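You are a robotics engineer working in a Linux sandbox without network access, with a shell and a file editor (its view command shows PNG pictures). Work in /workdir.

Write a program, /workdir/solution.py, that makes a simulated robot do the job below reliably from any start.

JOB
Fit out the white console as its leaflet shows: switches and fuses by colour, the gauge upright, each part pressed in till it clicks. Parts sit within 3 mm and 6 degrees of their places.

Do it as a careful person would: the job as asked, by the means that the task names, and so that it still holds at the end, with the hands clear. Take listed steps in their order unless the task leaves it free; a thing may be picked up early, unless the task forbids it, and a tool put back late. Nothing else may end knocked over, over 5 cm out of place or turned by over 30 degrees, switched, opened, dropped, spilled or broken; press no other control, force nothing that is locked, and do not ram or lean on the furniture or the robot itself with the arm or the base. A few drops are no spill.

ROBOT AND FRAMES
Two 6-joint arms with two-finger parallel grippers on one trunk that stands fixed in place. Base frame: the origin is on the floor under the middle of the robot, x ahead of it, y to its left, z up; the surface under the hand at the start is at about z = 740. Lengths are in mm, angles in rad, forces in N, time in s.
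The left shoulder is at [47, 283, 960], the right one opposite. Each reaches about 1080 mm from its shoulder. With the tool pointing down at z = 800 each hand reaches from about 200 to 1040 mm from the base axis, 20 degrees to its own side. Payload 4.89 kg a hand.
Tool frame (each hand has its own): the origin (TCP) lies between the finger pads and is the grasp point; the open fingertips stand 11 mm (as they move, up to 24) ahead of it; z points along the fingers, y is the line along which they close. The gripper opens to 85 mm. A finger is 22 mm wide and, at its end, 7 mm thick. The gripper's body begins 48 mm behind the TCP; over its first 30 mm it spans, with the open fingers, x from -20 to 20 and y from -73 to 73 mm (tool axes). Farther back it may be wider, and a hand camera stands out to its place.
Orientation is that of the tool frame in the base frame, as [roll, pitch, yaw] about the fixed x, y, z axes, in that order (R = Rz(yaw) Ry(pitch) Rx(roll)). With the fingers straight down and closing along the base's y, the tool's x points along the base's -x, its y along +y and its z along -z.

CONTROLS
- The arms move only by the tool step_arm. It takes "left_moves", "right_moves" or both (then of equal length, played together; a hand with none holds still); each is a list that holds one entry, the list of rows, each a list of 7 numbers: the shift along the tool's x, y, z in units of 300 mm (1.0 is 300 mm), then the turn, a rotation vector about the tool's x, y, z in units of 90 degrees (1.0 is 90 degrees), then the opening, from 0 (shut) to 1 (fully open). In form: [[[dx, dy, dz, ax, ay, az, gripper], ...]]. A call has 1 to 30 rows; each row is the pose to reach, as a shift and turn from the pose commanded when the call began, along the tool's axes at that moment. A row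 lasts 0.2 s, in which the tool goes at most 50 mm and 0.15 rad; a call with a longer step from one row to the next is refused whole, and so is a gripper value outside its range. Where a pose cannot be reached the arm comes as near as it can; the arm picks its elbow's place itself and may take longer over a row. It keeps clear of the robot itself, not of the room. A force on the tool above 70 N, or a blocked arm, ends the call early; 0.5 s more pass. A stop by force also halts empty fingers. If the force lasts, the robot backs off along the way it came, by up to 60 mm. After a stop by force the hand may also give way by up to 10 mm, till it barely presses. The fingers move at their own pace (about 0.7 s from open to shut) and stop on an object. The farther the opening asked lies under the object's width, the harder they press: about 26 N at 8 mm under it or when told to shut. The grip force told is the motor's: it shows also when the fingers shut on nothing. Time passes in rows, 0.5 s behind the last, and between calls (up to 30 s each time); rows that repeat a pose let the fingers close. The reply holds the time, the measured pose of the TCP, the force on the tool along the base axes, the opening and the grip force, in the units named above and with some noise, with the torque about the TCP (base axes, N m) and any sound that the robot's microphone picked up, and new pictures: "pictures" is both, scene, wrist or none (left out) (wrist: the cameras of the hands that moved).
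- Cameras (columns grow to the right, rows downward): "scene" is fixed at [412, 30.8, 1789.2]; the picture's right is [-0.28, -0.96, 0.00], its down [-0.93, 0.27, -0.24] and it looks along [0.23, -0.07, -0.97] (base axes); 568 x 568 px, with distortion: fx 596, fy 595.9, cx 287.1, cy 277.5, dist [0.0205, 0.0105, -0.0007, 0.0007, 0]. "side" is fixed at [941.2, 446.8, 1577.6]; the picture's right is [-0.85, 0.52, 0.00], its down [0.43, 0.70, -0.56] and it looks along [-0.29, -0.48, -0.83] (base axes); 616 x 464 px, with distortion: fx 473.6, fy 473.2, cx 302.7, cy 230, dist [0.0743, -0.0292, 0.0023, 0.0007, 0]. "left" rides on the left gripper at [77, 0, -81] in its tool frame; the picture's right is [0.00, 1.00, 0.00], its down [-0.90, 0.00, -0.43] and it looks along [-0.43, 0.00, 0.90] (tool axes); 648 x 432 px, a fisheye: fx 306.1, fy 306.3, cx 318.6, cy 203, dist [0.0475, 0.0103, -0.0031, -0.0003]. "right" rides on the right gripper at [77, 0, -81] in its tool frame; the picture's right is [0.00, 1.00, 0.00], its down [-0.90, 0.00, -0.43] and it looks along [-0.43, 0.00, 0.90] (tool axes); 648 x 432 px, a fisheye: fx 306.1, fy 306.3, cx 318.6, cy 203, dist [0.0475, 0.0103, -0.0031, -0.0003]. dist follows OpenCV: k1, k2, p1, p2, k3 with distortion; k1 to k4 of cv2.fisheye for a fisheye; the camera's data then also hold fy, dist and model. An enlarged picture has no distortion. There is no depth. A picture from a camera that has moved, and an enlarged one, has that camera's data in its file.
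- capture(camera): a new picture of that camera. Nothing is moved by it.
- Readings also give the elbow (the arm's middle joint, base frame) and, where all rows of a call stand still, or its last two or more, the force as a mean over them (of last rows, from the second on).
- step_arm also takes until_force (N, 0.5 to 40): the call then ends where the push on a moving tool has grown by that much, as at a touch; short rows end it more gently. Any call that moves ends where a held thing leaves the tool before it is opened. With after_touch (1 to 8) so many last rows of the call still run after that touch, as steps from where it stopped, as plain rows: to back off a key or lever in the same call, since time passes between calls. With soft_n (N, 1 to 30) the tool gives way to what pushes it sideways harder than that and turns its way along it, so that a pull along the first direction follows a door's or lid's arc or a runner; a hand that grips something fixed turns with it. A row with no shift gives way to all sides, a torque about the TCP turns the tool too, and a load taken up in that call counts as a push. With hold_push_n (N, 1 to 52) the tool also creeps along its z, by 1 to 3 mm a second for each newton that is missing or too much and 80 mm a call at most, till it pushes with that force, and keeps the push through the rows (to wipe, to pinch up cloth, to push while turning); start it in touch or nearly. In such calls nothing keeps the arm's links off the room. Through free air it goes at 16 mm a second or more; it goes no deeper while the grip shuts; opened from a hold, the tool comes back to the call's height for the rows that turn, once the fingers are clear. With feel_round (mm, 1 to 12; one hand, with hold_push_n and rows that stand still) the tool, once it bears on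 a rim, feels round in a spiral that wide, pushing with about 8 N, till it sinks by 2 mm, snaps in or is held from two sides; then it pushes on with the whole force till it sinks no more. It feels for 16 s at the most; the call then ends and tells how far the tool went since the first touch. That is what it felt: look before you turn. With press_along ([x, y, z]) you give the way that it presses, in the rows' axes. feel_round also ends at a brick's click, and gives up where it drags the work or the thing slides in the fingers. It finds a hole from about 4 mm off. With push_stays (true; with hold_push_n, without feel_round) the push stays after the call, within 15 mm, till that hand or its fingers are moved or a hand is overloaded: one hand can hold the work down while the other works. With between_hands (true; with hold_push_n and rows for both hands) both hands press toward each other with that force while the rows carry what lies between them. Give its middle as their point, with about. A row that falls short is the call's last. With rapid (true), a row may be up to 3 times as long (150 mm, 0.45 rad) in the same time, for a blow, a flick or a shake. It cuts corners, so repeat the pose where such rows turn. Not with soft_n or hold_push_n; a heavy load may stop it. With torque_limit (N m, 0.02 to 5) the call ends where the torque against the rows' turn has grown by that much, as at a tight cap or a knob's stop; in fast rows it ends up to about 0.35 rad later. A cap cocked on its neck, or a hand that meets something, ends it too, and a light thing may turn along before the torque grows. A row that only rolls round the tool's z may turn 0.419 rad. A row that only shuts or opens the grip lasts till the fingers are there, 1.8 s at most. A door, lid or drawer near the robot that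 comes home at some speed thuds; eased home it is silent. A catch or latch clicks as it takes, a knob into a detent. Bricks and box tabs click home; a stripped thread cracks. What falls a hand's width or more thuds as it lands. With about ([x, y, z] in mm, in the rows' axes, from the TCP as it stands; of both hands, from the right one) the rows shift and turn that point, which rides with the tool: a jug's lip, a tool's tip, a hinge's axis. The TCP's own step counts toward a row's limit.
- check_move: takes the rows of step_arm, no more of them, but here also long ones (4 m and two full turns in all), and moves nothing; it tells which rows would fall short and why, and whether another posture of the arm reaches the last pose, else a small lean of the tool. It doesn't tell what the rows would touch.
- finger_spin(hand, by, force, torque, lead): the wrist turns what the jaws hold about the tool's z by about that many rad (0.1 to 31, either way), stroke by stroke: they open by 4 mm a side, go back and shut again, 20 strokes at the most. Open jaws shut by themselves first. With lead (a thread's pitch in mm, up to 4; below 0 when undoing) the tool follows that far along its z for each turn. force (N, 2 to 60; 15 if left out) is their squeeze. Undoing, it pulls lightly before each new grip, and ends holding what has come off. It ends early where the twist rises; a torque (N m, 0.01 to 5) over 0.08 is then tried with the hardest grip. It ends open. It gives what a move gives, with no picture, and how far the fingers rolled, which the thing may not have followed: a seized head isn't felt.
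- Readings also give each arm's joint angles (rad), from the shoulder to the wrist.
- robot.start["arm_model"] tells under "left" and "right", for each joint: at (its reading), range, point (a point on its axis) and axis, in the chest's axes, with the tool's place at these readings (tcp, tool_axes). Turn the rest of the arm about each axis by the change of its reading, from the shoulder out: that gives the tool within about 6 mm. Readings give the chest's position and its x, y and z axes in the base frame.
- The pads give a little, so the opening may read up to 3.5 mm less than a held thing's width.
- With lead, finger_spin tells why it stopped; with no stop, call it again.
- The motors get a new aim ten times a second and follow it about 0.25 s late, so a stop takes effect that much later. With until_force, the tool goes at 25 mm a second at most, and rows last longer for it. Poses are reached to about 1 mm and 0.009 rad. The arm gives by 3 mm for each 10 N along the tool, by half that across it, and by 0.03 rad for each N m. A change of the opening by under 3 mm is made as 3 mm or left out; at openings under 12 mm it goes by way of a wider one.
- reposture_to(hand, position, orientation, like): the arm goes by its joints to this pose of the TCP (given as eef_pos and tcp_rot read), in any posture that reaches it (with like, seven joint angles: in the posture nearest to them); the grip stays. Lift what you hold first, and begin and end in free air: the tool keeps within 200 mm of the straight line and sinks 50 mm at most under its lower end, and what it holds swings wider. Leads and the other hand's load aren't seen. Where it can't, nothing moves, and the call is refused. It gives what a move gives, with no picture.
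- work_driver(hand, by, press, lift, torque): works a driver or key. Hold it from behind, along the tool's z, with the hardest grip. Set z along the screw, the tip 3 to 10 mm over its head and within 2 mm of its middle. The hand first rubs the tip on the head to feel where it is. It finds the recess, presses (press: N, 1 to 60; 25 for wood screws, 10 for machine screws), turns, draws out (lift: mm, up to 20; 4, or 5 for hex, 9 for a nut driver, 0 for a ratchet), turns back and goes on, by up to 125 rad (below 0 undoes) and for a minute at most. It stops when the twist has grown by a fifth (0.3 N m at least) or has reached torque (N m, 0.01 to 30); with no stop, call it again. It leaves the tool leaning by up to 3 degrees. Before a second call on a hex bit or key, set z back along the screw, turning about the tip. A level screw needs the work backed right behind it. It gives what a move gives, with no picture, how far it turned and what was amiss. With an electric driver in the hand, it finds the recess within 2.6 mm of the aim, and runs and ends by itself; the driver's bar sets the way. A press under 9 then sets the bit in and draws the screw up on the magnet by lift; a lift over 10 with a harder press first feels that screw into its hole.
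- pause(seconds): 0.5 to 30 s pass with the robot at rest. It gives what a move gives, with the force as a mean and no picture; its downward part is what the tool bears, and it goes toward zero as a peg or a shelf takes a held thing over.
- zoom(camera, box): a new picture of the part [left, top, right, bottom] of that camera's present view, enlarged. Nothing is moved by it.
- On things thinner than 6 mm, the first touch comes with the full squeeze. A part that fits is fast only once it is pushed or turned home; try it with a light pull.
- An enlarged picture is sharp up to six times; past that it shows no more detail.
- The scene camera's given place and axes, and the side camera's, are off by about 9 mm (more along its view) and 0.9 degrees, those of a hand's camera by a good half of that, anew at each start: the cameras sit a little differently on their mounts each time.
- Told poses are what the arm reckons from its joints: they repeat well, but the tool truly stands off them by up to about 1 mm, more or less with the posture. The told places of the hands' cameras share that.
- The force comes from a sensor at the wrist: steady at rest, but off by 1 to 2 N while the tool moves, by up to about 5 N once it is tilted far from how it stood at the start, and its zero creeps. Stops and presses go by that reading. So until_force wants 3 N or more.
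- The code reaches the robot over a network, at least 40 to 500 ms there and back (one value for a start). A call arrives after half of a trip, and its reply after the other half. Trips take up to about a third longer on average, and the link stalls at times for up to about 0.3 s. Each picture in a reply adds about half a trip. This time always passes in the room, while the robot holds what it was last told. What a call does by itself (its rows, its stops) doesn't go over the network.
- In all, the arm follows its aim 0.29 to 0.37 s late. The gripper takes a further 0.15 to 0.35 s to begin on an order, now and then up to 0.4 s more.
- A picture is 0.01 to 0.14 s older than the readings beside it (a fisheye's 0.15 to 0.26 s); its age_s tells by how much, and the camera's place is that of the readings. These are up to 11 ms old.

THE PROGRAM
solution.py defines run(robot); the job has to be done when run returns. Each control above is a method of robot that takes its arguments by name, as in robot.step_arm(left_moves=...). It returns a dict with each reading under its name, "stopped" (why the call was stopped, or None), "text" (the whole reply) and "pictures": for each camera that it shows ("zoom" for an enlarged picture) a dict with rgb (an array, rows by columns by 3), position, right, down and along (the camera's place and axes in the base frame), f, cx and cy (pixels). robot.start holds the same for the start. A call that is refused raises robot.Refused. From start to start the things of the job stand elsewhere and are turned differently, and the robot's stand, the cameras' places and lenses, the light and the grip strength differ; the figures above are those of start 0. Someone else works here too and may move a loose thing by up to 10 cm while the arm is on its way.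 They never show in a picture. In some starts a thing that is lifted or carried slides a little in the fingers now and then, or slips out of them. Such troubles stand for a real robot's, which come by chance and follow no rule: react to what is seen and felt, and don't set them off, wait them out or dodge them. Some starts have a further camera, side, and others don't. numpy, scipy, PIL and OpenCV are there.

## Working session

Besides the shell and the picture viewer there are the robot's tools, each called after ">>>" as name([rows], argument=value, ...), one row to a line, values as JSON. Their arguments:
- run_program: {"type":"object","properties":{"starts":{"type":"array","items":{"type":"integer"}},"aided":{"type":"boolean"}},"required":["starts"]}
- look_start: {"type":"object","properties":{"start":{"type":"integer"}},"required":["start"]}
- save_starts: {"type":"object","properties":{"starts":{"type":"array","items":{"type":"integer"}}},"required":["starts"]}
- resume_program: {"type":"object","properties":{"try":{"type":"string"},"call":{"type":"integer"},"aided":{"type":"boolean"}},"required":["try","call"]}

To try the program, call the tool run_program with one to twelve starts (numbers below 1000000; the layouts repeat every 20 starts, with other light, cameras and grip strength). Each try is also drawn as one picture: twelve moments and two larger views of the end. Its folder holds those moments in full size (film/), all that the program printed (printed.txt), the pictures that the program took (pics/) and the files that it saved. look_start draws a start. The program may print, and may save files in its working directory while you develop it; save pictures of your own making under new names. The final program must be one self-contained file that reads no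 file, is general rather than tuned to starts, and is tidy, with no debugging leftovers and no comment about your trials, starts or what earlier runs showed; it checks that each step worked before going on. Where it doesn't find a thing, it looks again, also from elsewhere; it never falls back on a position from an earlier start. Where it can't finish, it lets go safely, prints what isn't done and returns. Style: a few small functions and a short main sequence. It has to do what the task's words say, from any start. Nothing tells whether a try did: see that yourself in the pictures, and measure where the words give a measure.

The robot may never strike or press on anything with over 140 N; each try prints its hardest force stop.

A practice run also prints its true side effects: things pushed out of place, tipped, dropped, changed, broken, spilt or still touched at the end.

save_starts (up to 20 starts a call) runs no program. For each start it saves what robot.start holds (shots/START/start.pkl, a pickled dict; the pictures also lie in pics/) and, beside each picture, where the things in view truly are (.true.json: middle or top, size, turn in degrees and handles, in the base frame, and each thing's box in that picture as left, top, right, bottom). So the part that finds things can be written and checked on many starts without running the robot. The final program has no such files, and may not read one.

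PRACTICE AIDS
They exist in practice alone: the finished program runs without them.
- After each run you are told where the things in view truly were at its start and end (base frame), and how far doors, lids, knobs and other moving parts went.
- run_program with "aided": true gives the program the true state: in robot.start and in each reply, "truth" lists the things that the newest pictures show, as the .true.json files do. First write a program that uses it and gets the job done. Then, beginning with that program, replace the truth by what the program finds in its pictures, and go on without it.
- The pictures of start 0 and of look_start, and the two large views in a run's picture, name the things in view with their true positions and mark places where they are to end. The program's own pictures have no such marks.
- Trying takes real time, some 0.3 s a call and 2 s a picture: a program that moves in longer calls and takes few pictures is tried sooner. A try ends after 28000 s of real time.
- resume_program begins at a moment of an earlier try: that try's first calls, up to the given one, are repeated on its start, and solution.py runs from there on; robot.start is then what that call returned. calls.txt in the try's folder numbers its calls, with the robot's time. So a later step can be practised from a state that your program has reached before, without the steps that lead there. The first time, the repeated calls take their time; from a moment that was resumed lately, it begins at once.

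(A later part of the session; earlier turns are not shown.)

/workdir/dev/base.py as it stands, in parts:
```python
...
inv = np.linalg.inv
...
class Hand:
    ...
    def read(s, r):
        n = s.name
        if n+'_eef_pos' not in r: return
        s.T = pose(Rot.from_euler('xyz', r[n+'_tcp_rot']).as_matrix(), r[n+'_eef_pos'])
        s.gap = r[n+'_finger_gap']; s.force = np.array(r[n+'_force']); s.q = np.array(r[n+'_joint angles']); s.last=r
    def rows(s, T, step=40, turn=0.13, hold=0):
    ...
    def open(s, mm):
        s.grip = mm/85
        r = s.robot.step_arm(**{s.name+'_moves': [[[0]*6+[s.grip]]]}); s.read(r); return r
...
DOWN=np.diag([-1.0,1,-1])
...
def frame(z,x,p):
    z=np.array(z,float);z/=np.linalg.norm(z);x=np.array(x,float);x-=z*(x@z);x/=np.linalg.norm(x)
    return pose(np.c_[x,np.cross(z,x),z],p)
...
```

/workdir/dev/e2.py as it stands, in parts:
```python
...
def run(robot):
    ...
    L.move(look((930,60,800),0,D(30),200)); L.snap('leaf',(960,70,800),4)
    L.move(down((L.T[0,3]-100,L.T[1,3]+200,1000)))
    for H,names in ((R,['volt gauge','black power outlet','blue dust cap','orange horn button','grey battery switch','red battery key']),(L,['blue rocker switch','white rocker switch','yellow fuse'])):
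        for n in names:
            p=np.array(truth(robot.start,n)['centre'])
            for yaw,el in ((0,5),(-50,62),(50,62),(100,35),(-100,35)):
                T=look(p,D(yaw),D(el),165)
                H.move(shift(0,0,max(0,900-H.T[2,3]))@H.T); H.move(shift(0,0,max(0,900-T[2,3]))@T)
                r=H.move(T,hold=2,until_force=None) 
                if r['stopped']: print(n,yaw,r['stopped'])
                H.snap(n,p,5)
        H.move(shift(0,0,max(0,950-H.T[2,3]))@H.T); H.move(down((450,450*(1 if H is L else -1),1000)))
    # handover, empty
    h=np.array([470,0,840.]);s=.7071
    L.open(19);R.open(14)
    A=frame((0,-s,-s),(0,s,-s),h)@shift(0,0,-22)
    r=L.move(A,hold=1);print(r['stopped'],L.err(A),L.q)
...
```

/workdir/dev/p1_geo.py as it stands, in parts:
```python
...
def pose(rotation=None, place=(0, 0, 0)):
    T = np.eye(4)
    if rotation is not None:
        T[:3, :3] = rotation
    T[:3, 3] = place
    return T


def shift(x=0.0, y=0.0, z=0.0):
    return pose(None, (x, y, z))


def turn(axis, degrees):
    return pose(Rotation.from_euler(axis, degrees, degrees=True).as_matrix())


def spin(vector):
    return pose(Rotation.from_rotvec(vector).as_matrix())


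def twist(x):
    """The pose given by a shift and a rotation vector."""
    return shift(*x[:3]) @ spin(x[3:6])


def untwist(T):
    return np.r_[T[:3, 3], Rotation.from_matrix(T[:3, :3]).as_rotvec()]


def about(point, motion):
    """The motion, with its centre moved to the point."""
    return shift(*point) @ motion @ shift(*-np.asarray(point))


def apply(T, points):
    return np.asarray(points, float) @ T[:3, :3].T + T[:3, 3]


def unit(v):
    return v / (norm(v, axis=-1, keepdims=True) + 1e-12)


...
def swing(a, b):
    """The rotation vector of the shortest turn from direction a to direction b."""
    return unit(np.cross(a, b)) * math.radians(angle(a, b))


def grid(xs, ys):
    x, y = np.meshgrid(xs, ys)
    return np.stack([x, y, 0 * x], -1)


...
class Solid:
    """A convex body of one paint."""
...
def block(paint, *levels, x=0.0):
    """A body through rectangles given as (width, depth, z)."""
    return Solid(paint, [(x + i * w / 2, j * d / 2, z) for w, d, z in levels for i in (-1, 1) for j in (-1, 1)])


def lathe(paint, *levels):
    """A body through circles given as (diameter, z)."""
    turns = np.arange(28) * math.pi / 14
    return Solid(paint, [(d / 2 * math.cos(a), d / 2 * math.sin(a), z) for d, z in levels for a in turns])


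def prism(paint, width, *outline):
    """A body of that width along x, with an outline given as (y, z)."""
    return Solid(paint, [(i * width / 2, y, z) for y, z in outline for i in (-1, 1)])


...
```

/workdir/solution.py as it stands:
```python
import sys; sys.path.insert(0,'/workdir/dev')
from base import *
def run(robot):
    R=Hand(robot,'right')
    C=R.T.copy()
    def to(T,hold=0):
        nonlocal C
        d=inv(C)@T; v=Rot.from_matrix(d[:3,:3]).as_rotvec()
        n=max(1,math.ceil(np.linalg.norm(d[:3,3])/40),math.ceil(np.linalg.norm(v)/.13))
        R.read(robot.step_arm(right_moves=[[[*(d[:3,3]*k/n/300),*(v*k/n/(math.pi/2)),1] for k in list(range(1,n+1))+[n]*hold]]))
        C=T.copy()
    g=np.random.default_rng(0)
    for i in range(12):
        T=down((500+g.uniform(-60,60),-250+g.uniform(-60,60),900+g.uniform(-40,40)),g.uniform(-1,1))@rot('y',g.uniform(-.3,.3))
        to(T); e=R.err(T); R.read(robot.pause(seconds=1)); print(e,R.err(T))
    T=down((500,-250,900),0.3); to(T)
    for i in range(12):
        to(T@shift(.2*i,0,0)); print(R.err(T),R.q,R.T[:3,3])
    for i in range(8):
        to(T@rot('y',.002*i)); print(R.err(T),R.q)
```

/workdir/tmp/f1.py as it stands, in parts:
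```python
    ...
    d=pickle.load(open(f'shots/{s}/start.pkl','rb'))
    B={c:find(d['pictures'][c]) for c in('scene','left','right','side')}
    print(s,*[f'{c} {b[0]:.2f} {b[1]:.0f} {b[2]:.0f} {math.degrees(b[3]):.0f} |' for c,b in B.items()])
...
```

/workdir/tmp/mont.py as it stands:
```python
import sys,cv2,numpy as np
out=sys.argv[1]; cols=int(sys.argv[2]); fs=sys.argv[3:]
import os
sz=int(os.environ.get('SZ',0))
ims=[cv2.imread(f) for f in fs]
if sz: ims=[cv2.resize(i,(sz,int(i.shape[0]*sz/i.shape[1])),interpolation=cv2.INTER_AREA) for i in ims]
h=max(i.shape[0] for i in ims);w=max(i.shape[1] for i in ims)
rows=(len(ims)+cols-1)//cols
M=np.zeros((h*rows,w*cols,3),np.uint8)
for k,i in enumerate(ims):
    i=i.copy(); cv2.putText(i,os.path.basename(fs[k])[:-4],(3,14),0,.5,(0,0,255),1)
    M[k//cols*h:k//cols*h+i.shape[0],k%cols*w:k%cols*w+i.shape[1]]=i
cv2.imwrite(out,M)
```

View /workdir/tmp/a.png

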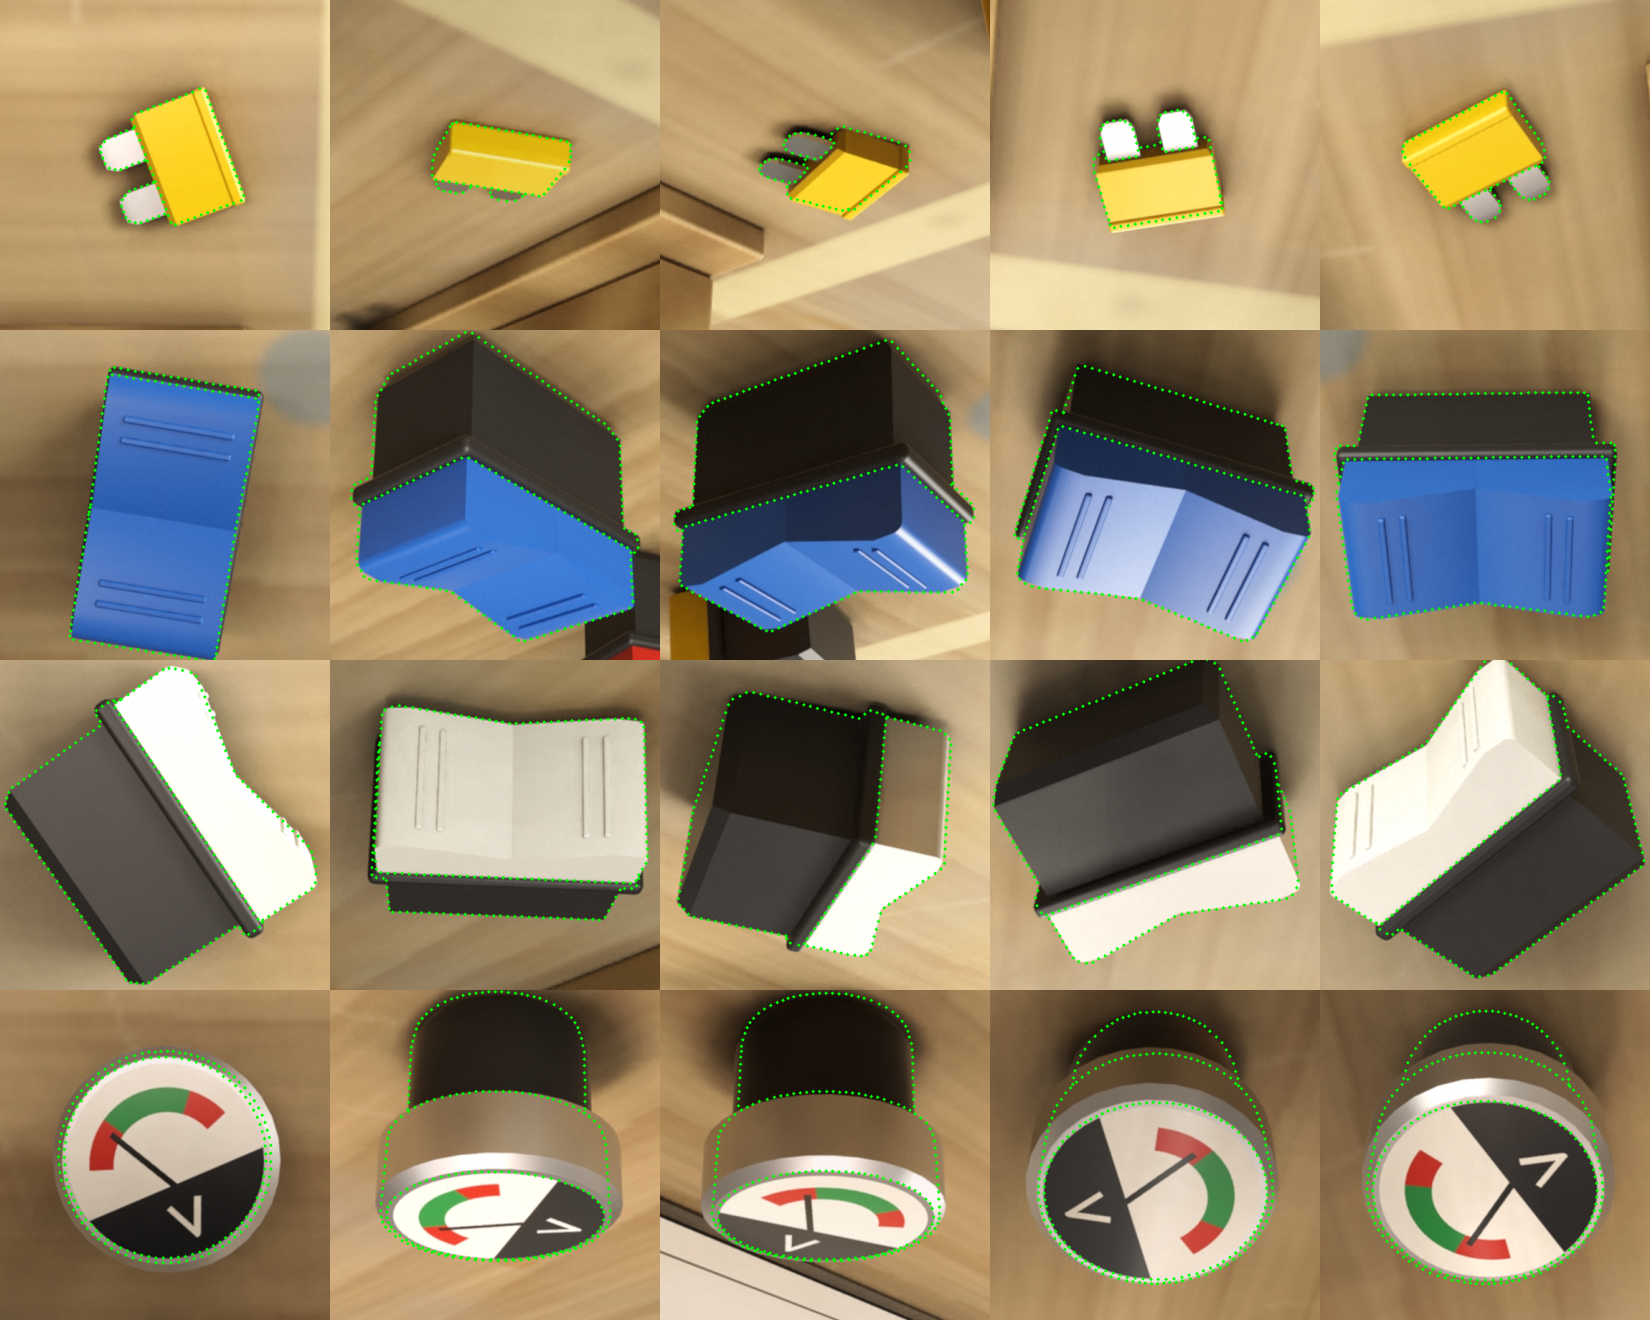

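View /workdir/tmp/b.png

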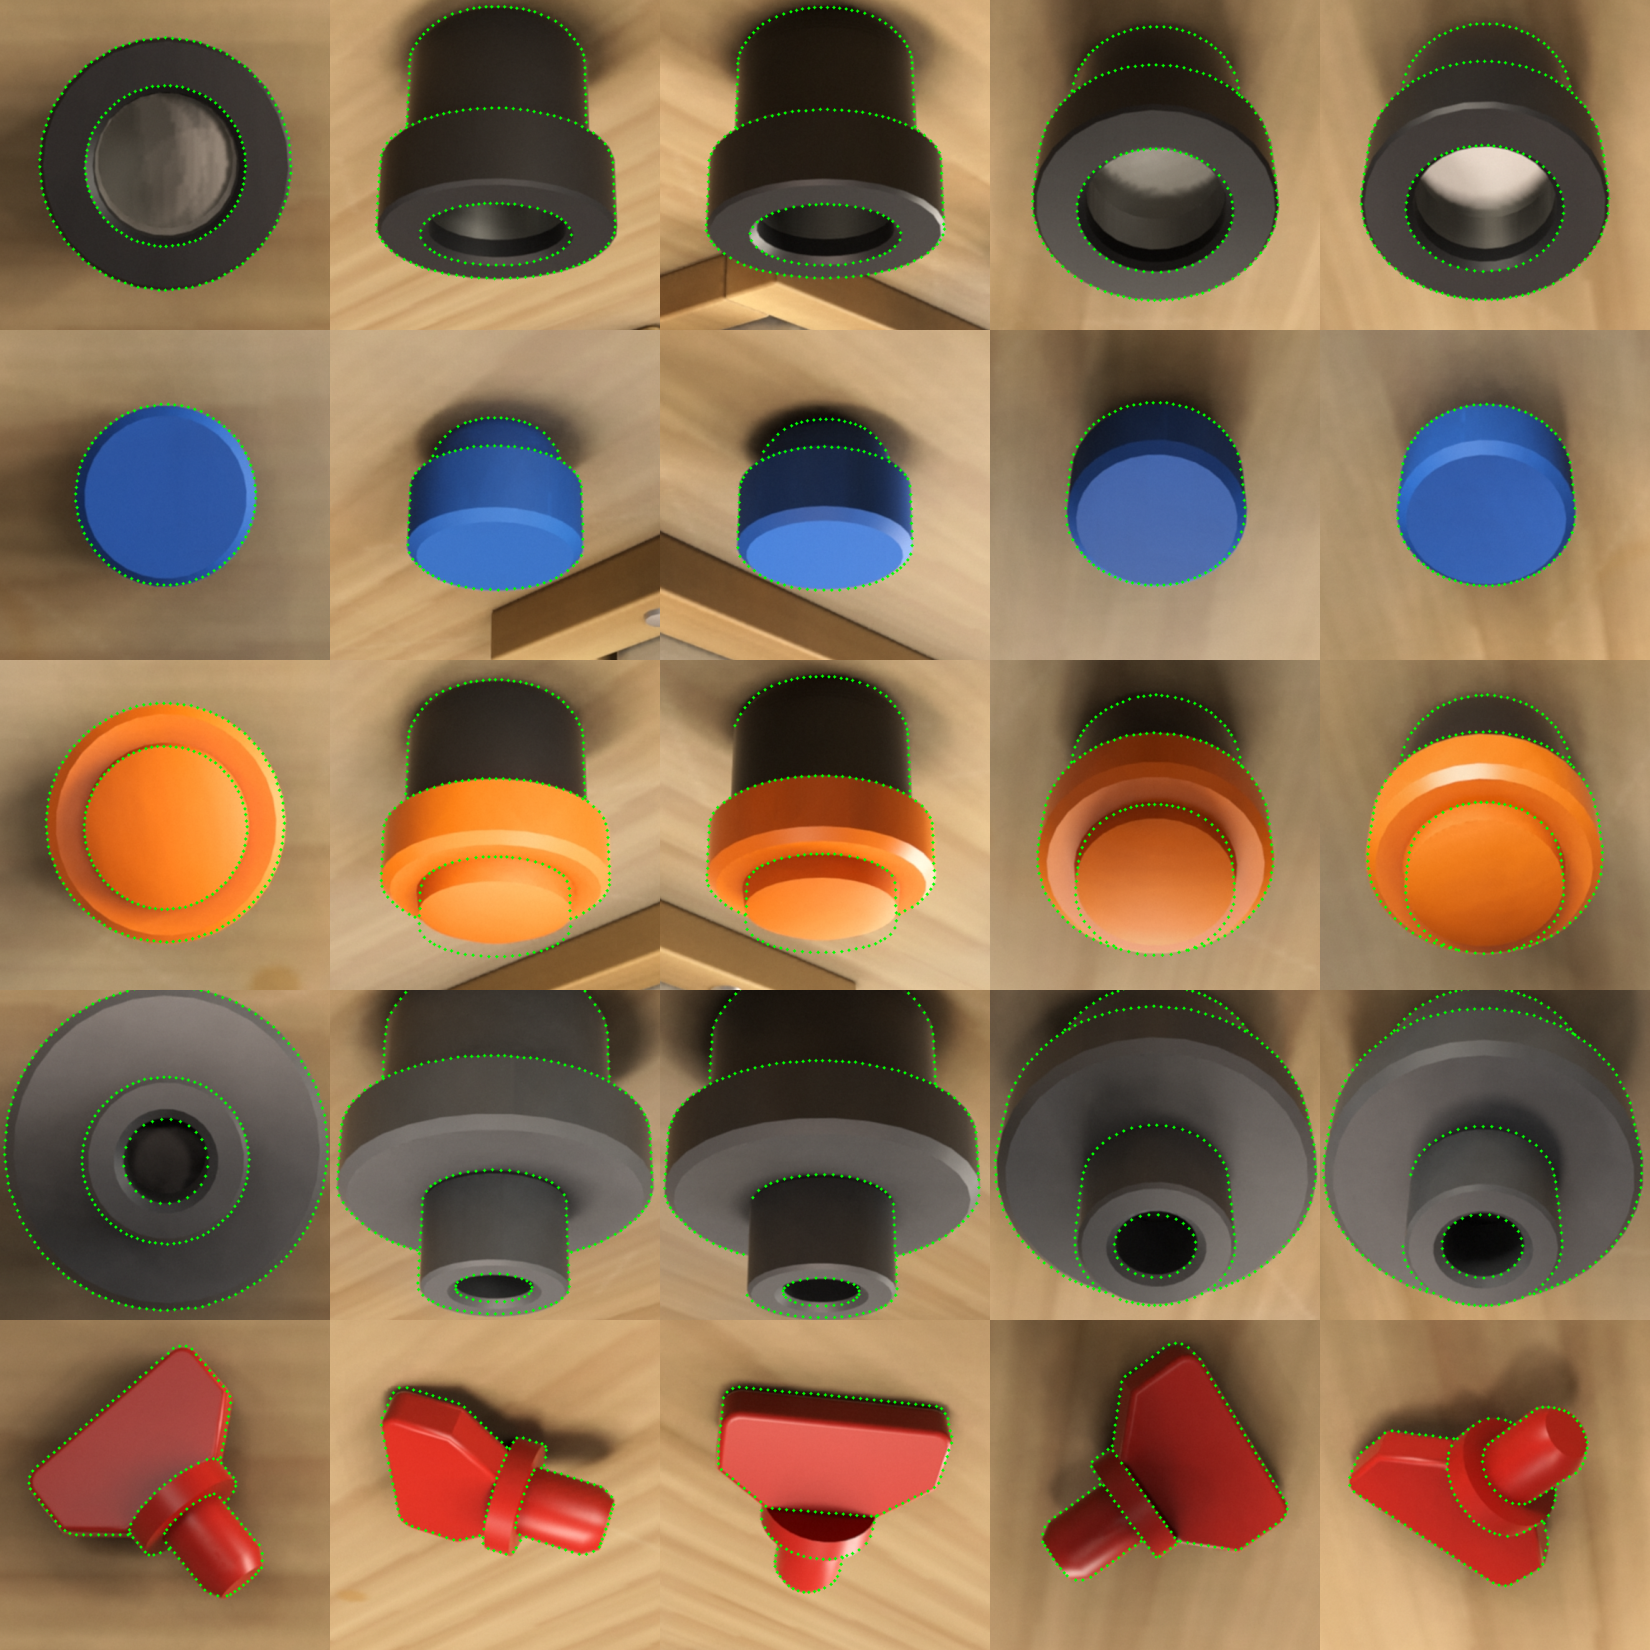

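```bash
cd /workdir
cat > dev/p2_parts.py <<'E'


# ---------------------------------------------------------------- the console and its parts

@dataclass
class Kind:
    """A sort of part. Its frame sits under the stem, z runs up to the head."""
    shape: object           # makes the solids, given the part's colour
    height: float
    stem: float             # how much of it goes into the console
    head: tuple             # the grip from above: axis to close along (None: any), width, z of the fingertips
    ends: tuple = None      # the grip while it lies: axis to close along, width, z of the fingers' middle
    rest: tuple = None      # how it lies: its turn about that axis, the height of its middle


def fuse_shape(colour):
    blades = [block("metal", (3, 0.8, 0), (5.2, 0.8, 1.5), (5.2, 0.8, 6.5), x=x) for x in (-4.6, 4.6)]
    return [block(colour, (18.6, 4, 6.5), (18.6, 4, 16.8)), block(colour, (19, 5, 16.8), (19, 5, 19)), *blades]


def rocker_shape(colour):
    paddle = [prism(colour, 21.8, (0, 22.6), (0, 30.6), (s * 17.5, 34.2), (s * 19.5, 32.6), (s * 19.5, 22.6))
              for s in (-1, 1)]
    return [block("black", (17.6, 33.6, 0), (21, 36.3, 3), (21, 36.3, 20)),
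            block("black", (22.4, 40.8, 20), (23.8, 42, 21.3), (22.4, 40.8, 22.6)), *paddle]


def barrel():
    return lathe("black", (25.6, 0), (28.3, 2.5), (28.3, 20))


def gauge_shape(colour):
    rim = [(16.2 * math.sin(a), 16.2 * math.cos(a)) for a in np.radians(np.linspace(-104, 104, 17))]
    foot = [(16.2 * math.sin(a), 16.2 * math.cos(a)) for a in np.radians(np.linspace(104, 256, 13))]
    dial = [Solid(paint, [(x, y, z) for x, y in edge for z in (31, 31.1)])
            for paint, edge in ((colour, rim), ("black", foot))]
    return [barrel(), lathe("metal", (37, 20), (37, 29.5), (34, 31)), *dial]


def outlet_shape(colour):
    return [barrel(), lathe(colour, (35.8, 20), (35.8, 31.3), (34.6, 32)), lathe("metal", (22.7, 32), (22.7, 32.1))]


def horn_shape(colour):
    return [barrel(), lathe(colour, (34.8, 20), (34.8, 28.3), (32, 29.7)), lathe(colour, (23, 29.7), (23, 33.5), (9, 35))]


def battery_shape(colour):
    return [lathe(colour, (33.2, 0), (36.2, 3), (36.2, 22)), lathe(colour, (48, 22), (48, 31), (45, 32.3)),
            lathe(colour, (22, 32.3), (22, 46.2), (20.6, 47)), lathe("black", (12.5, 47), (12.5, 47.1))]


def key_shape(colour):
    return [lathe(colour, (8.1, 0), (10.8, 2.5), (10.8, 13)), lathe(colour, (18, 13), (18, 17)),
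            block(colour, (16.6, 5.8, 17), (33.6, 5.8, 24.2), (33.6, 5.8, 33.3), (31, 5.8, 34.8))]


def cap_shape(colour):
    return [lathe(colour, (17.3, 0), (20.3, 2.4), (20.3, 8)), lathe(colour, (27, 8), (27, 18.1), (24, 19.5))]


FUSE = Kind(fuse_shape, 19, 9, ("y", 5, 14), ("x", 18.6, 1.3), (87, 2.3))
ROCKER = Kind(rocker_shape, 34.2, 20, ("x", 21.8, 24), ("y", 36.3, 7), (84, 11.4))
KEY = Kind(key_shape, 34.8, 13, ("y", 5.8, 20), ("x", 33.6, 24), (109, 8.5))
GAUGE = Kind(gauge_shape, 31, 20, (None, 37, 21.5))
OUTLET = Kind(outlet_shape, 32, 20, (None, 35.8, 22))
HORN = Kind(horn_shape, 35, 20, (None, 34.8, 21.5))
BATTERY = Kind(battery_shape, 47, 22, (None, 22, 33.5))
CAP = Kind(cap_shape, 19.5, 8, (None, 27, 9.5))

# The console's frame lies on its top: x to the right, y away from the user.
CONSOLE_HEIGHT = 40
COLUMNS = [-100 + 37 * i for i in range(5)]
SLOTS = [(x, -45, 23.3, 39) for x in COLUMNS] + [(x, 10, 21.9, 7.7) for x in COLUMNS]
BORES = [(-91, 58, 15.65), (-26, 58, 15.65), (39, 58, 15.65), (101, -6, 19.35)]
E
cat > dev/p3_view.py <<'E'


# ---------------------------------------------------------------- pictures

def told_place(picture):
    return pose(np.transpose([picture[k] for k in ("right", "down", "along")]), picture["position"])


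class View:
    """A picture, with the place of its camera and of the hand that carries it."""

    def __init__(self, picture, hand=None):
        self.picture = picture
        self.rgb = np.asarray(picture["rgb"], np.float32)
        self.hand = hand
        self.tool = hand.pose if hand else None
        self.gap = hand.gap if hand else None

    @property
    def camera(self):
        return self.tool @ self.hand.mount if self.hand else told_place(self.picture)

    def pixels(self, points, camera=None):
        p = self.picture
        c = apply(inv(self.camera if camera is None else camera), points)
        off = norm(c[..., :2], axis=-1) + 1e-9
        r = np.arctan2(off, c[..., 2])
        if p.get("model") != "fisheye":
            r = np.tan(np.minimum(r, 1.4))
        k = p.get("dist", (0, 0))
        r = r * (1 + k[0] * np.minimum(r, 1.2) ** 2 + k[1] * np.minimum(r, 1.2) ** 4)
        return c[..., :2] * (r / off)[..., None] * p["f"] + (p["cx"], p["cy"])

    def rays(self, pixels):
        """The lines of sight through these pixels of an enlarged picture."""
        p = self.picture
        flat = (np.asarray(pixels, float) - (p["cx"], p["cy"])) / p["f"]
        return unit(np.concatenate([flat, np.ones_like(flat[..., :1])], -1)) @ self.camera[:3, :3].T

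    def ground(self, pixels, z):
        eye, rays = self.camera[:3, 3], self.rays(pixels)
        return eye + rays * (z - eye[2]) / np.minimum(rays[..., 2:], -0.05)

    def scale(self, point):
        """Pixels to the millimetre at that point."""
        return self.picture["f"] / max(apply(inv(self.camera), point)[2], 20)

    def inside(self, pixels, margin=2):
        return ((pixels > margin) & (pixels < np.array(self.rgb.shape[1::-1]) - 1 - margin)).all(-1)


def sample(image, pixels):
    pixels = np.asarray(pixels, np.float32)
    return cv2.remap(image, pixels[..., 0], pixels[..., 1], cv2.INTER_LINEAR, borderMode=cv2.BORDER_REPLICATE)


def across(pixels, normals, reach):
    """Steps, and the pixels at these steps, on short lines across an outline."""
    steps = np.linspace(-reach, reach, 25) * 12 / 10
    return steps, pixels[:, None] + normals[:, None] * steps[None, :, None]


def peaks(strength, steps):
    """Where each row of edge strengths is at its highest, and how high."""
    row, i = np.arange(len(strength)), np.clip(strength.argmax(1), 1, len(steps) - 2)
    a, b, c = strength[row, i - 1], strength[row, i], strength[row, i + 1]
    nudge = np.clip((a - c) / np.minimum(2 * (a - 2 * b + c), -1e-6), -1, 1)
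    return steps[i] + nudge * (steps[1] - steps[0]), b


def adjust(x, predict, wanted, weights, spread, slack):
    """One robust least-squares step that brings predict(x) to wanted; x is held near zero by its spread."""
    now = predict(x)
    J = np.stack([(predict(x + d) - now) * 1e4 for d in np.eye(len(x)) * 1e-4], 1)
    step = np.zeros(len(x))
    for _ in range(5):
        w = weights / (1 + ((wanted - now - J @ step) / slack) ** 2)
        step = np.linalg.solve(J.T @ (J * w[:, None]) + np.diag(spread ** -2.0),
                               J.T @ (w * (wanted - now)) - x / spread ** 2)
    return x + step


def best_match(view, plane, xs, ys, pattern, size, yaws):
    """The best fit of a flat pattern to the picture on that plane: its score and its frame."""
    step = xs[1] - xs[0]
    image = sample(view.rgb.min(2), view.pixels(apply(plane, grid(xs, ys))))
    span = np.arange(-size, size + step / 2, step)
    found = []
    for yaw in yaws:
        shade, mask = pattern(*np.moveaxis(apply(turn("z", -yaw), grid(span, span)), -1, 0)[:2])
        shade = cv2.GaussianBlur(shade.astype(np.float32), (0, 0), 0.8)
        score = cv2.matchTemplate(image, shade, cv2.TM_CCOEFF_NORMED, mask=mask.astype(np.float32))
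        _, top, _, (i, j) = cv2.minMaxLoc(np.where(abs(score) <= 1, score, 0))
        found.append((top, plane @ shift(xs[i] + size, ys[j] + size) @ turn("z", yaw)))
    return max(found, key=lambda f: f[0])


def console_pattern(x, y):
    holes = [(abs(x - a) < w / 2) & (abs(y - b) < d / 2) for a, b, w, d in SLOTS]
    holes += [np.hypot(x - a, y - b) < r for a, b, r in BORES]
    return ~np.any(holes, 0), (abs(x) < 125) & (abs(y) < 78)


def hole_edges():
    """Points on the rims of the console's holes, and the ways out of the holes there."""
    edges = [(x + s * w / 2, y + t * d, s, 0) for x, y, w, d in SLOTS for s in (-1, 1) for t in (-0.3, 0, 0.3)]
    edges += [(x + t * w, y + s * d / 2, 0, s) for x, y, w, d in SLOTS for s in (-1, 1) for t in (-0.3, 0, 0.3)]
    edges += [(x + r * math.cos(a), y + r * math.sin(a), math.cos(a), math.sin(a))
              for x, y, r in BORES for a in np.arange(20) * math.pi / 10]
    edges = np.array(edges)
    return np.c_[edges[:, :2], np.zeros(len(edges))], np.c_[edges[:, 2:], np.zeros(len(edges))]


def fit_console(views, console, mount):
    """Fit the console's place and the camera's mount to the rims seen: both, and the share of rims that fit."""
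    points, outward = hole_edges()
    spread = np.r_[30, 30, 30, 0.001, 0.001, 0.1, 5, 5, 5, 0.02, 0.02, 0.02, 1]

    def pixels(x, at):
        return np.array([v.pixels(apply(console @ twist(x), at), v.tool @ mount @ twist(x[6:])) for v in views])

    x = np.zeros(13)
    for reach in (16, 14, 10, 7, 5, 4, 3, 3):
        at = pixels(x, points)
        along = unit(pixels(x, points + 0.1 * np.cross(UP, outward)) - at)
        normals = along[..., ::-1] * (-1, 1)
        found = []
        for view, u, n in zip(views, at, normals):
            steps, lines = across(u, n, reach)
            shade = sample(view.rgb.max(2), lines)
            offset, rise = peaks(shade[:, 4:] - shade[:, :-4], steps[2:-2])
            found.append((offset, (rise > 25) & view.inside(u)))
        offset, seen = np.concatenate(found, 1)
        x = adjust(x, lambda y: ((pixels(y, points) - at) * normals).sum(-1).ravel() + y[12],
                   offset, seen, spread, reach / 4)
    return console @ twist(x), mount @ twist(x[6:]), np.mean(seen * (abs(offset - x[12]) < 1.2))
E
cat > dev/p4_hand.py <<'E'


# ---------------------------------------------------------------- the hands

class Setback(Exception):
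    """A step did not work out; the part has to be looked for afresh."""


def tip(gap):
    """How far the fingertips stand ahead of the TCP at that opening."""
    return float(np.interp(gap, (0, 10, 20, 30, 42, 60, 85), (23.9, 24.4, 24.3, 23.7, 22.2, 19.1, 11)))


class Hand:
    SHOULDER = (60, 420, 960)
    LONGEST = 806           # from shoulder to wrist, a little short of a straight arm
    ROLL = 2.95

    def __init__(self, robot, name):
        self.robot, self.name = robot, name
        self.side = 1 if name == "left" else -1
        self.read(robot.start)
        self.aim, self.opening = self.pose, min(self.gap, 85)
        self.lens = robot.start["pictures"][name]
        self.mount = inv(self.pose) @ told_place(self.lens)
        self.white = np.ones(3)

    def read(self, reply):
        self.pose = pose(Rotation.from_euler("xyz", reply[self.name + "_tcp_rot"]).as_matrix(),
                         reply[self.name + "_eef_pos"])
        self.gap = reply[self.name + "_finger_gap"]
        self.force = np.array(reply[self.name + "_force"])

    def posture(self, T):
        """The bearing of the arm's plane, the roll of the wrist and the stretch of the arm at a pose."""
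        wrist = T[:3, 3] - 242 * T[:3, 2] - np.multiply(self.SHOULDER, (1, self.side, 1))
        bearing = math.atan2(wrist[1], wrist[0]) + self.side * math.asin(min(1, 134 / norm(wrist[:2])))
        normal = np.array([-math.sin(bearing), math.cos(bearing), 0])
        fore = wrist - 100 * unit(np.cross(T[:3, 2], normal))
        return bearing, math.atan2(normal @ T[:3, 0], normal @ T[:3, 1]), norm(fore - normal * (fore @ normal))

    def reaches(self, T):
        _, roll, stretch = self.posture(T)
        return abs(roll) < self.ROLL and 230 < stretch < self.LONGEST

    def leaned(self, T, point):
        """The pose, leaned outward about the point as far as the arm needs to get there."""
        bearing = self.posture(T)[0]
        for lean in np.radians(np.arange(0, 31, 2)):
            leaning = about(point, spin(lean * np.array([math.sin(bearing), -math.cos(bearing), 0]))) @ T
            if self.posture(leaning)[2] < self.LONGEST - 4:
                break
        return leaning

    def path(self, start, goal, step=40):
        """Poses from start to goal, turning the way round that the wrist allows."""
        def numbers(T):
            lean = swing(-UP, T[:3, 2])
            level = spin(-lean) @ T @ DOWN
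            bearing, roll, _ = self.posture(T)
            heading = math.atan2(level[1, 0], level[0, 0])
            return np.r_[T[:3, 3], lean, bearing - roll + math.remainder(heading - bearing + roll, 2 * math.pi)]

        a, b = numbers(start), numbers(goal)
        count = math.ceil(max(1, norm((b - a)[:3]) / step, (norm((b - a)[3:6]) + abs(b[6] - a[6])) / 0.135))
        return [twist(c) @ spin(UP * c[6]) @ DOWN for c in np.linspace(a, b, count + 1)[1:]]

    def send(self, poses, **options):
        """Play the poses in one call and keep track of what is now commanded."""
        rows = [[*(untwist(inv(self.aim) @ T) / np.repeat((300, math.pi / 2), 3)).tolist(), self.opening / 85]
                for T in poses]
        reply = self.robot.step_arm(**{self.name + "_moves": [rows]}, **options)
        self.read(reply)
        way = unit(poses[-1][:3, 3] - self.aim[:3, 3])
        if reply["stopped"] and "until_force" in options:
            self.aim = shift(*way * (way @ (self.pose[:3, 3] - self.aim[:3, 3]))) @ self.aim
        else:
            self.aim = self.pose if reply["stopped"] or "hold_push_n" in options else poses[-1]
        return reply

    def follow(self, poses):
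        """Move through free air and come to rest on the last pose."""
        goal = poses[-1]
        for _ in range(3):
            poses = poses + [goal] * 2
            for i in range(0, len(poses), 22):
                stopped = self.send(poses[i:i + 22])["stopped"]
                if stopped:
                    raise Setback(stopped)
            miss = untwist(inv(goal) @ self.pose)
            if norm(miss[:3]) < 1.3 and norm(miss[3:]) < 0.014:
                self.aim = goal @ twist(0.3 * miss)
                return
            self.aim = self.pose
            poses = self.path(self.pose, goal)
        if norm(miss[:3]) > 4:
            raise Setback(f"the {self.name} hand does not get to its pose")

    def move(self, *goals, step=40):
        starts = (self.aim, *goals)
        self.follow([T for start, goal in zip(starts, goals) for T in self.path(start, goal, step)])

    def feel(self, goal, force, step=3.0):
        """Move straight toward the goal; the reply tells if that force ended the move."""
        step = max(step, norm((goal - self.aim)[:3, 3]) / 27)
        return self.send(self.path(self.aim, goal, step)[:28] + [goal] * 2, until_force=force)

    def grip(self, opening):
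        self.opening = min(opening, 85)
        self.send([self.aim])

    def look(self, point, radius):
        """An enlarged picture of what lies within the radius of the point."""
        whole = View(self.lens, self)
        size = np.array(whole.rgb.shape[1::-1])
        half = np.clip(self.lens["f"] * math.atan2(radius, norm(point - whole.camera[:3, 3])), 54, size[1] / 2)
        middle = np.clip(whole.pixels(point), half, size - half)
        reply = self.robot.zoom(camera=self.name, box=[*(middle - half).tolist(), *(middle + half).tolist()])
        return View(reply["pictures"]["zoom"], self)

    def stance(self, point, heading, slant, distance, lean=0):
        """The pose from which the camera sees the point at that slant, with the fingers leaning by lean."""
        sight = turn("y", -slant)[:3, :3] @ UP * distance
        camera = shift(*point) @ turn("z", heading) @ shift(*sight)
        return self.leaned(camera @ turn("y", -lean) @ DOWN @ shift(*-self.mount[:3, 3]), point)
E
cat > dev/p5_cal.py <<'E'


def locate_console(robot, hands):
    """A rough place of the console, from the start pictures or else from a look round."""
    def search(view):
        return best_match(view, shift(z=780), np.arange(300, 1100, 2.5), np.arange(-600, 600, 2.5),
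                          console_pattern, 130, range(-135, -44, 3))

    views = [View(robot.start["pictures"][name]) for name in ("scene", "left", "right")]
    score, console = max(map(search, views), key=lambda f: f[0])
    for hand, x in itertools.product(hands, (600, 750)):
        if score > 0.7:
            break
        hand.move(hand.stance(np.array([x, 100 * hand.side, 780]), 0, 20, 400))
        score, console = search(View(robot.capture(camera=hand.name)["pictures"][hand.name]))
        park(hand)
    if score <= 0.7:
        raise Setback("the console is not to be seen")
    return console


def park(hand):
    home = shift(430, 430 * hand.side, 1000) @ DOWN
    hand.move(shift(z=max(0, 930 - hand.aim[2, 3])) @ hand.aim, home)


def calibrate(hand, console):
    """Look at the console from four sides, to learn its place as this arm reckons it and the camera's mount."""
    middle, views = console[:3, 3], []
    bearing = math.degrees(hand.posture(shift(*middle) @ DOWN)[0])
    for heading, slant, lean in ((0, 45, 25), (80, 22, 0), (165, 5, -15), (-80, 22, 0)):
        hand.move(hand.stance(middle, bearing + heading, slant, 205, lean))
        views.append(hand.look(middle, 150))
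    span = np.arange(-190, 190, 2.0)
    _, console = best_match(views[1], console, span, span, console_pattern, 130, range(-4, 5))
    hand.console, hand.mount, share = fit_console(views, console, hand.mount)
    if share < 0.6:
        raise Setback(f"the {hand.name} camera does not see the console's holes clearly")
    plain = apply(hand.console, grid(np.arange(65, 115, 5.0), np.arange(20, 45, 5.0)))
    shades = np.concatenate([sample(v.rgb, v.pixels(plain)).reshape(-1, 3) for v in views])
    shades = shades[np.argsort(shades.max(1))[:len(shades) // 2]]
    hand.white = np.median(shades / shades.mean(1, keepdims=True), 0)
    return share, views
E
cat > dev/build.sh <<'E'
#!/bin/bash
cd /workdir; cat dev/p[0-9]*.py > dev/sol.py
E
chmod +x dev/build.sh; dev/build.sh
cat > dev/e4.py <<'E'
import sys,pickle,time; sys.path.insert(0,'/workdir/dev')
from sol import *
np.set_printoptions(precision=2, suppress=True, linewidth=200)
def pack(v):
    p=dict(v.picture); p['rgb']=cv2.imencode('.png',p['rgb'])[1]
    return dict(pic=p,hand=v.hand.name,tool=v.tool,gap=v.gap)
def run(robot):
    hands=[Hand(robot,'left'),Hand(robot,'right')]
    K=locate_console(robot,hands); out=dict(cal=[],survey=[],close=[],truth=robot.start['truth'],hands={})
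    for h in hands: park(h)
    for h in hands:
        share,V=calibrate(h,K); K=h.console; out['cal']+=[pack(v) for v in V]
        print(h.name,share,K[:3,3],h.white,h.mount[:3,3])
        out['hands'][h.name]=(h.console,h.mount,h.white)
        for y in (150,-150):
            p=apply(K,(-220*h.side,y,-40)); h.move(h.stance(p,0,13,390))
            for dx in (-115,115): out['survey'].append(pack(h.look(apply(K,(-220*h.side+dx,y,-40)),190)))
        tr={t['name']:t for t in robot.start['truth']}
        for n,t in tr.items():
            if (h.side>0)!=('fuse' in n or 'rocker' in n): continue
            p=np.array(t['centre']); b=math.degrees(h.posture(shift(*p)@DOWN)[0])
            for hd,sl,d in ((b+(80 if h.side*(p[1]-K[1,3])>0 else -80)*-h.side,8,200),(b,25,185)):
                T=h.stance(p,hd,sl,d)
                if T[0,3]>K[0,3]+170 and abs(T[1,3]-K[1,3])<280: T=shift(z=40)@T; T=h.leaned(T,p)
                try: h.move(shift(z=max(0,900-h.aim[2,3]))@h.aim,h.leaned(shift(z=max(0,900-T[2,3]))@T,p),T)
                except Setback as e: print(n,e)
                out['close'].append(dict(pack(h.look(p,45)),name=n))
        park(h)
    out['end']=robot.capture(camera='scene')['truth']
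    pickle.dump(out,open('data.pkl','wb'))
E
cp dev/e4.py solution.py
```

```text
(no output)
```

>>> run_program(starts=[21,23], aided=true)

```text
start 21: the program ran to its end; ended at 220 s after 99 calls; force stops 0; side effects: none; picture: runs/006_start21/film.png
truly, at the start (base frame, mm): green rocker switch middle [595.0, 156.0, 752.0], turned 172.0 degrees; white rocker switch middle [402.0, 8.0, 752.0], turned -77.0 degrees; red rocker switch middle [544.0, 284.0, 752.0], turned -147.0 degrees; blue rocker switch middle [426.0, 80.0, 752.0], turned -11.0 degrees; yellow rocker switch middle [389.0, 214.0, 752.0], turned 146.0 degrees; red fuse middle [613.0, 272.0, 742.0], turned -100.0 degrees; purple fuse middle [756.0, 175.0, 742.0], turned -147.0 degrees; blue fuse middle [764.0, 250.0, 742.0], turned -180.0 degrees; yellow fuse middle [796.0, 331.0, 742.0], turned 94.0 degrees; green fuse middle [676.0, 220.0, 745.0], turned 135.0 degrees; volt gauge middle [767.0, -274.0, 755.0], turned -13.0 degrees; black power outlet middle [388.0, -287.0, 756.0], turned -96.0 degrees; blue dust cap middle [449.0, -278.0, 750.0], turned -52.0 degrees; orange horn button middle [394.0, -72.0, 757.0], turned 1.0 degrees; grey battery switch middle [783.0, -357.0, 763.0], turned -57.0 degrees; red battery key middle [528.0, -213.0, 748.0], turned 147.0 degrees
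truly, at the end (base frame, mm): green rocker switch middle [595.0, 156.0, 752.0], turned 172.0 degrees; white rocker switch middle [402.0, 8.0, 752.0], turned -77.0 degrees; red rocker switch middle [544.0, 284.0, 752.0], turned -147.0 degrees; blue rocker switch middle [426.0, 80.0, 752.0], turned -11.0 degrees; yellow rocker switch middle [389.0, 214.0, 752.0], turned 146.0 degrees; red fuse middle [613.0, 272.0, 742.0], turned -100.0 degrees; purple fuse middle [756.0, 175.0, 742.0], turned -147.0 degrees; blue fuse middle [764.0, 250.0, 742.0], turned -180.0 degrees; yellow fuse middle [796.0, 331.0, 742.0], turned 94.0 degrees; green fuse middle [676.0, 220.0, 745.0], turned 135.0 degrees; volt gauge middle [767.0, -274.0, 755.0], turned -13.0 degrees; black power outlet middle [388.0, -287.0, 756.0], turned -96.0 degrees; blue dust cap middle [449.0, -278.0, 750.0], turned -52.0 degrees; orange horn button middle [394.0, -72.0, 757.0], turned 1.0 degrees; grey battery switch middle [783.0, -357.0, 763.0], turned -57.0 degrees; red battery key middle [528.0, -213.0, 748.0], turned 147.0 degrees
left 0.98375 [629.42 -16.93 779.58] [1.05 1.01 0.94] [ 70.32   0.41 -81.43]
right 0.9875 [629.33 -16.83 780.2 ] [1.03 1.01 0.95] [ 82.18  -1.4  -90.99]

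start 23: the program ran to its end; ended at 206 s after 99 calls; force stops 0; side effects: none; picture: runs/006_start23/film.png
truly, at the start (base frame, mm): green rocker switch middle [634.0, 318.0, 752.0], turned 154.0 degrees; white rocker switch middle [428.0, 205.0, 752.0], turned 89.0 degrees; red rocker switch middle [631.0, 415.0, 752.0], turned -134.0 degrees; blue rocker switch middle [464.0, 400.0, 752.0], turned 94.0 degrees; yellow rocker switch middle [551.0, 367.0, 752.0], turned 178.0 degrees; red fuse middle [793.0, 405.0, 742.0], turned -100.0 degrees; purple fuse middle [797.0, 210.0, 742.0], turned -132.0 degrees; blue fuse middle [703.0, 449.0, 762.0], turned -93.0 degrees; yellow fuse middle [682.0, 502.0, 747.0], turned -133.0 degrees; green fuse middle [769.0, 302.0, 742.0], turned 8.0 degrees; volt gauge middle [755.0, -121.0, 755.0], turned -73.0 degrees; black power outlet middle [674.0, -157.0, 756.0], turned -146.0 degrees; blue dust cap middle [442.0, 29.0, 750.0], turned 21.0 degrees; orange horn button middle [431.0, -105.0, 757.0], turned -8.0 degrees; grey battery switch middle [805.0, -213.0, 763.0], turned -77.0 degrees; red battery key middle [485.0, -170.0, 748.0], turned -77.0 degrees
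truly, at the end (base frame, mm): green rocker switch middle [634.0, 318.0, 752.0], turned 154.0 degrees; white rocker switch middle [428.0, 205.0, 752.0], turned 89.0 degrees; red rocker switch middle [631.0, 415.0, 752.0], turned -134.0 degrees; blue rocker switch middle [464.0, 400.0, 752.0], turned 94.0 degrees; yellow rocker switch middle [551.0, 367.0, 752.0], turned 178.0 degrees; red fuse middle [793.0, 405.0, 742.0], turned -100.0 degrees; purple fuse middle [797.0, 210.0, 742.0], turned -132.0 degrees; blue fuse middle [703.0, 449.0, 762.0], turned -93.0 degrees; yellow fuse middle [682.0, 502.0, 747.0], turned -133.0 degrees; green fuse middle [769.0, 302.0, 742.0], turned 8.0 degrees; volt gauge middle [755.0, -121.0, 755.0], turned -73.0 degrees; black power outlet middle [674.0, -157.0, 756.0], turned -146.0 degrees; blue dust cap middle [442.0, 29.0, 750.0], turned 21.0 degrees; orange horn button middle [431.0, -105.0, 757.0], turned -8.0 degrees; grey battery switch middle [805.0, -213.0, 763.0], turned -77.0 degrees; red battery key middle [485.0, -170.0, 748.0], turned -77.0 degrees
left 0.99 [628.94 134.29 780.2 ] [1.01 1.02 0.97] [ 80.6   -0.14 -83.67]
right 0.99375 [628.94 134.29 779.72] [1.03 1.01 0.96] [ 78.53   6.48 -83.1 ]
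```

```bash
cd /workdir; ls runs
```

```text
002_start0
003_start0
004_start0
005_start0
006_start21
006_start23
```

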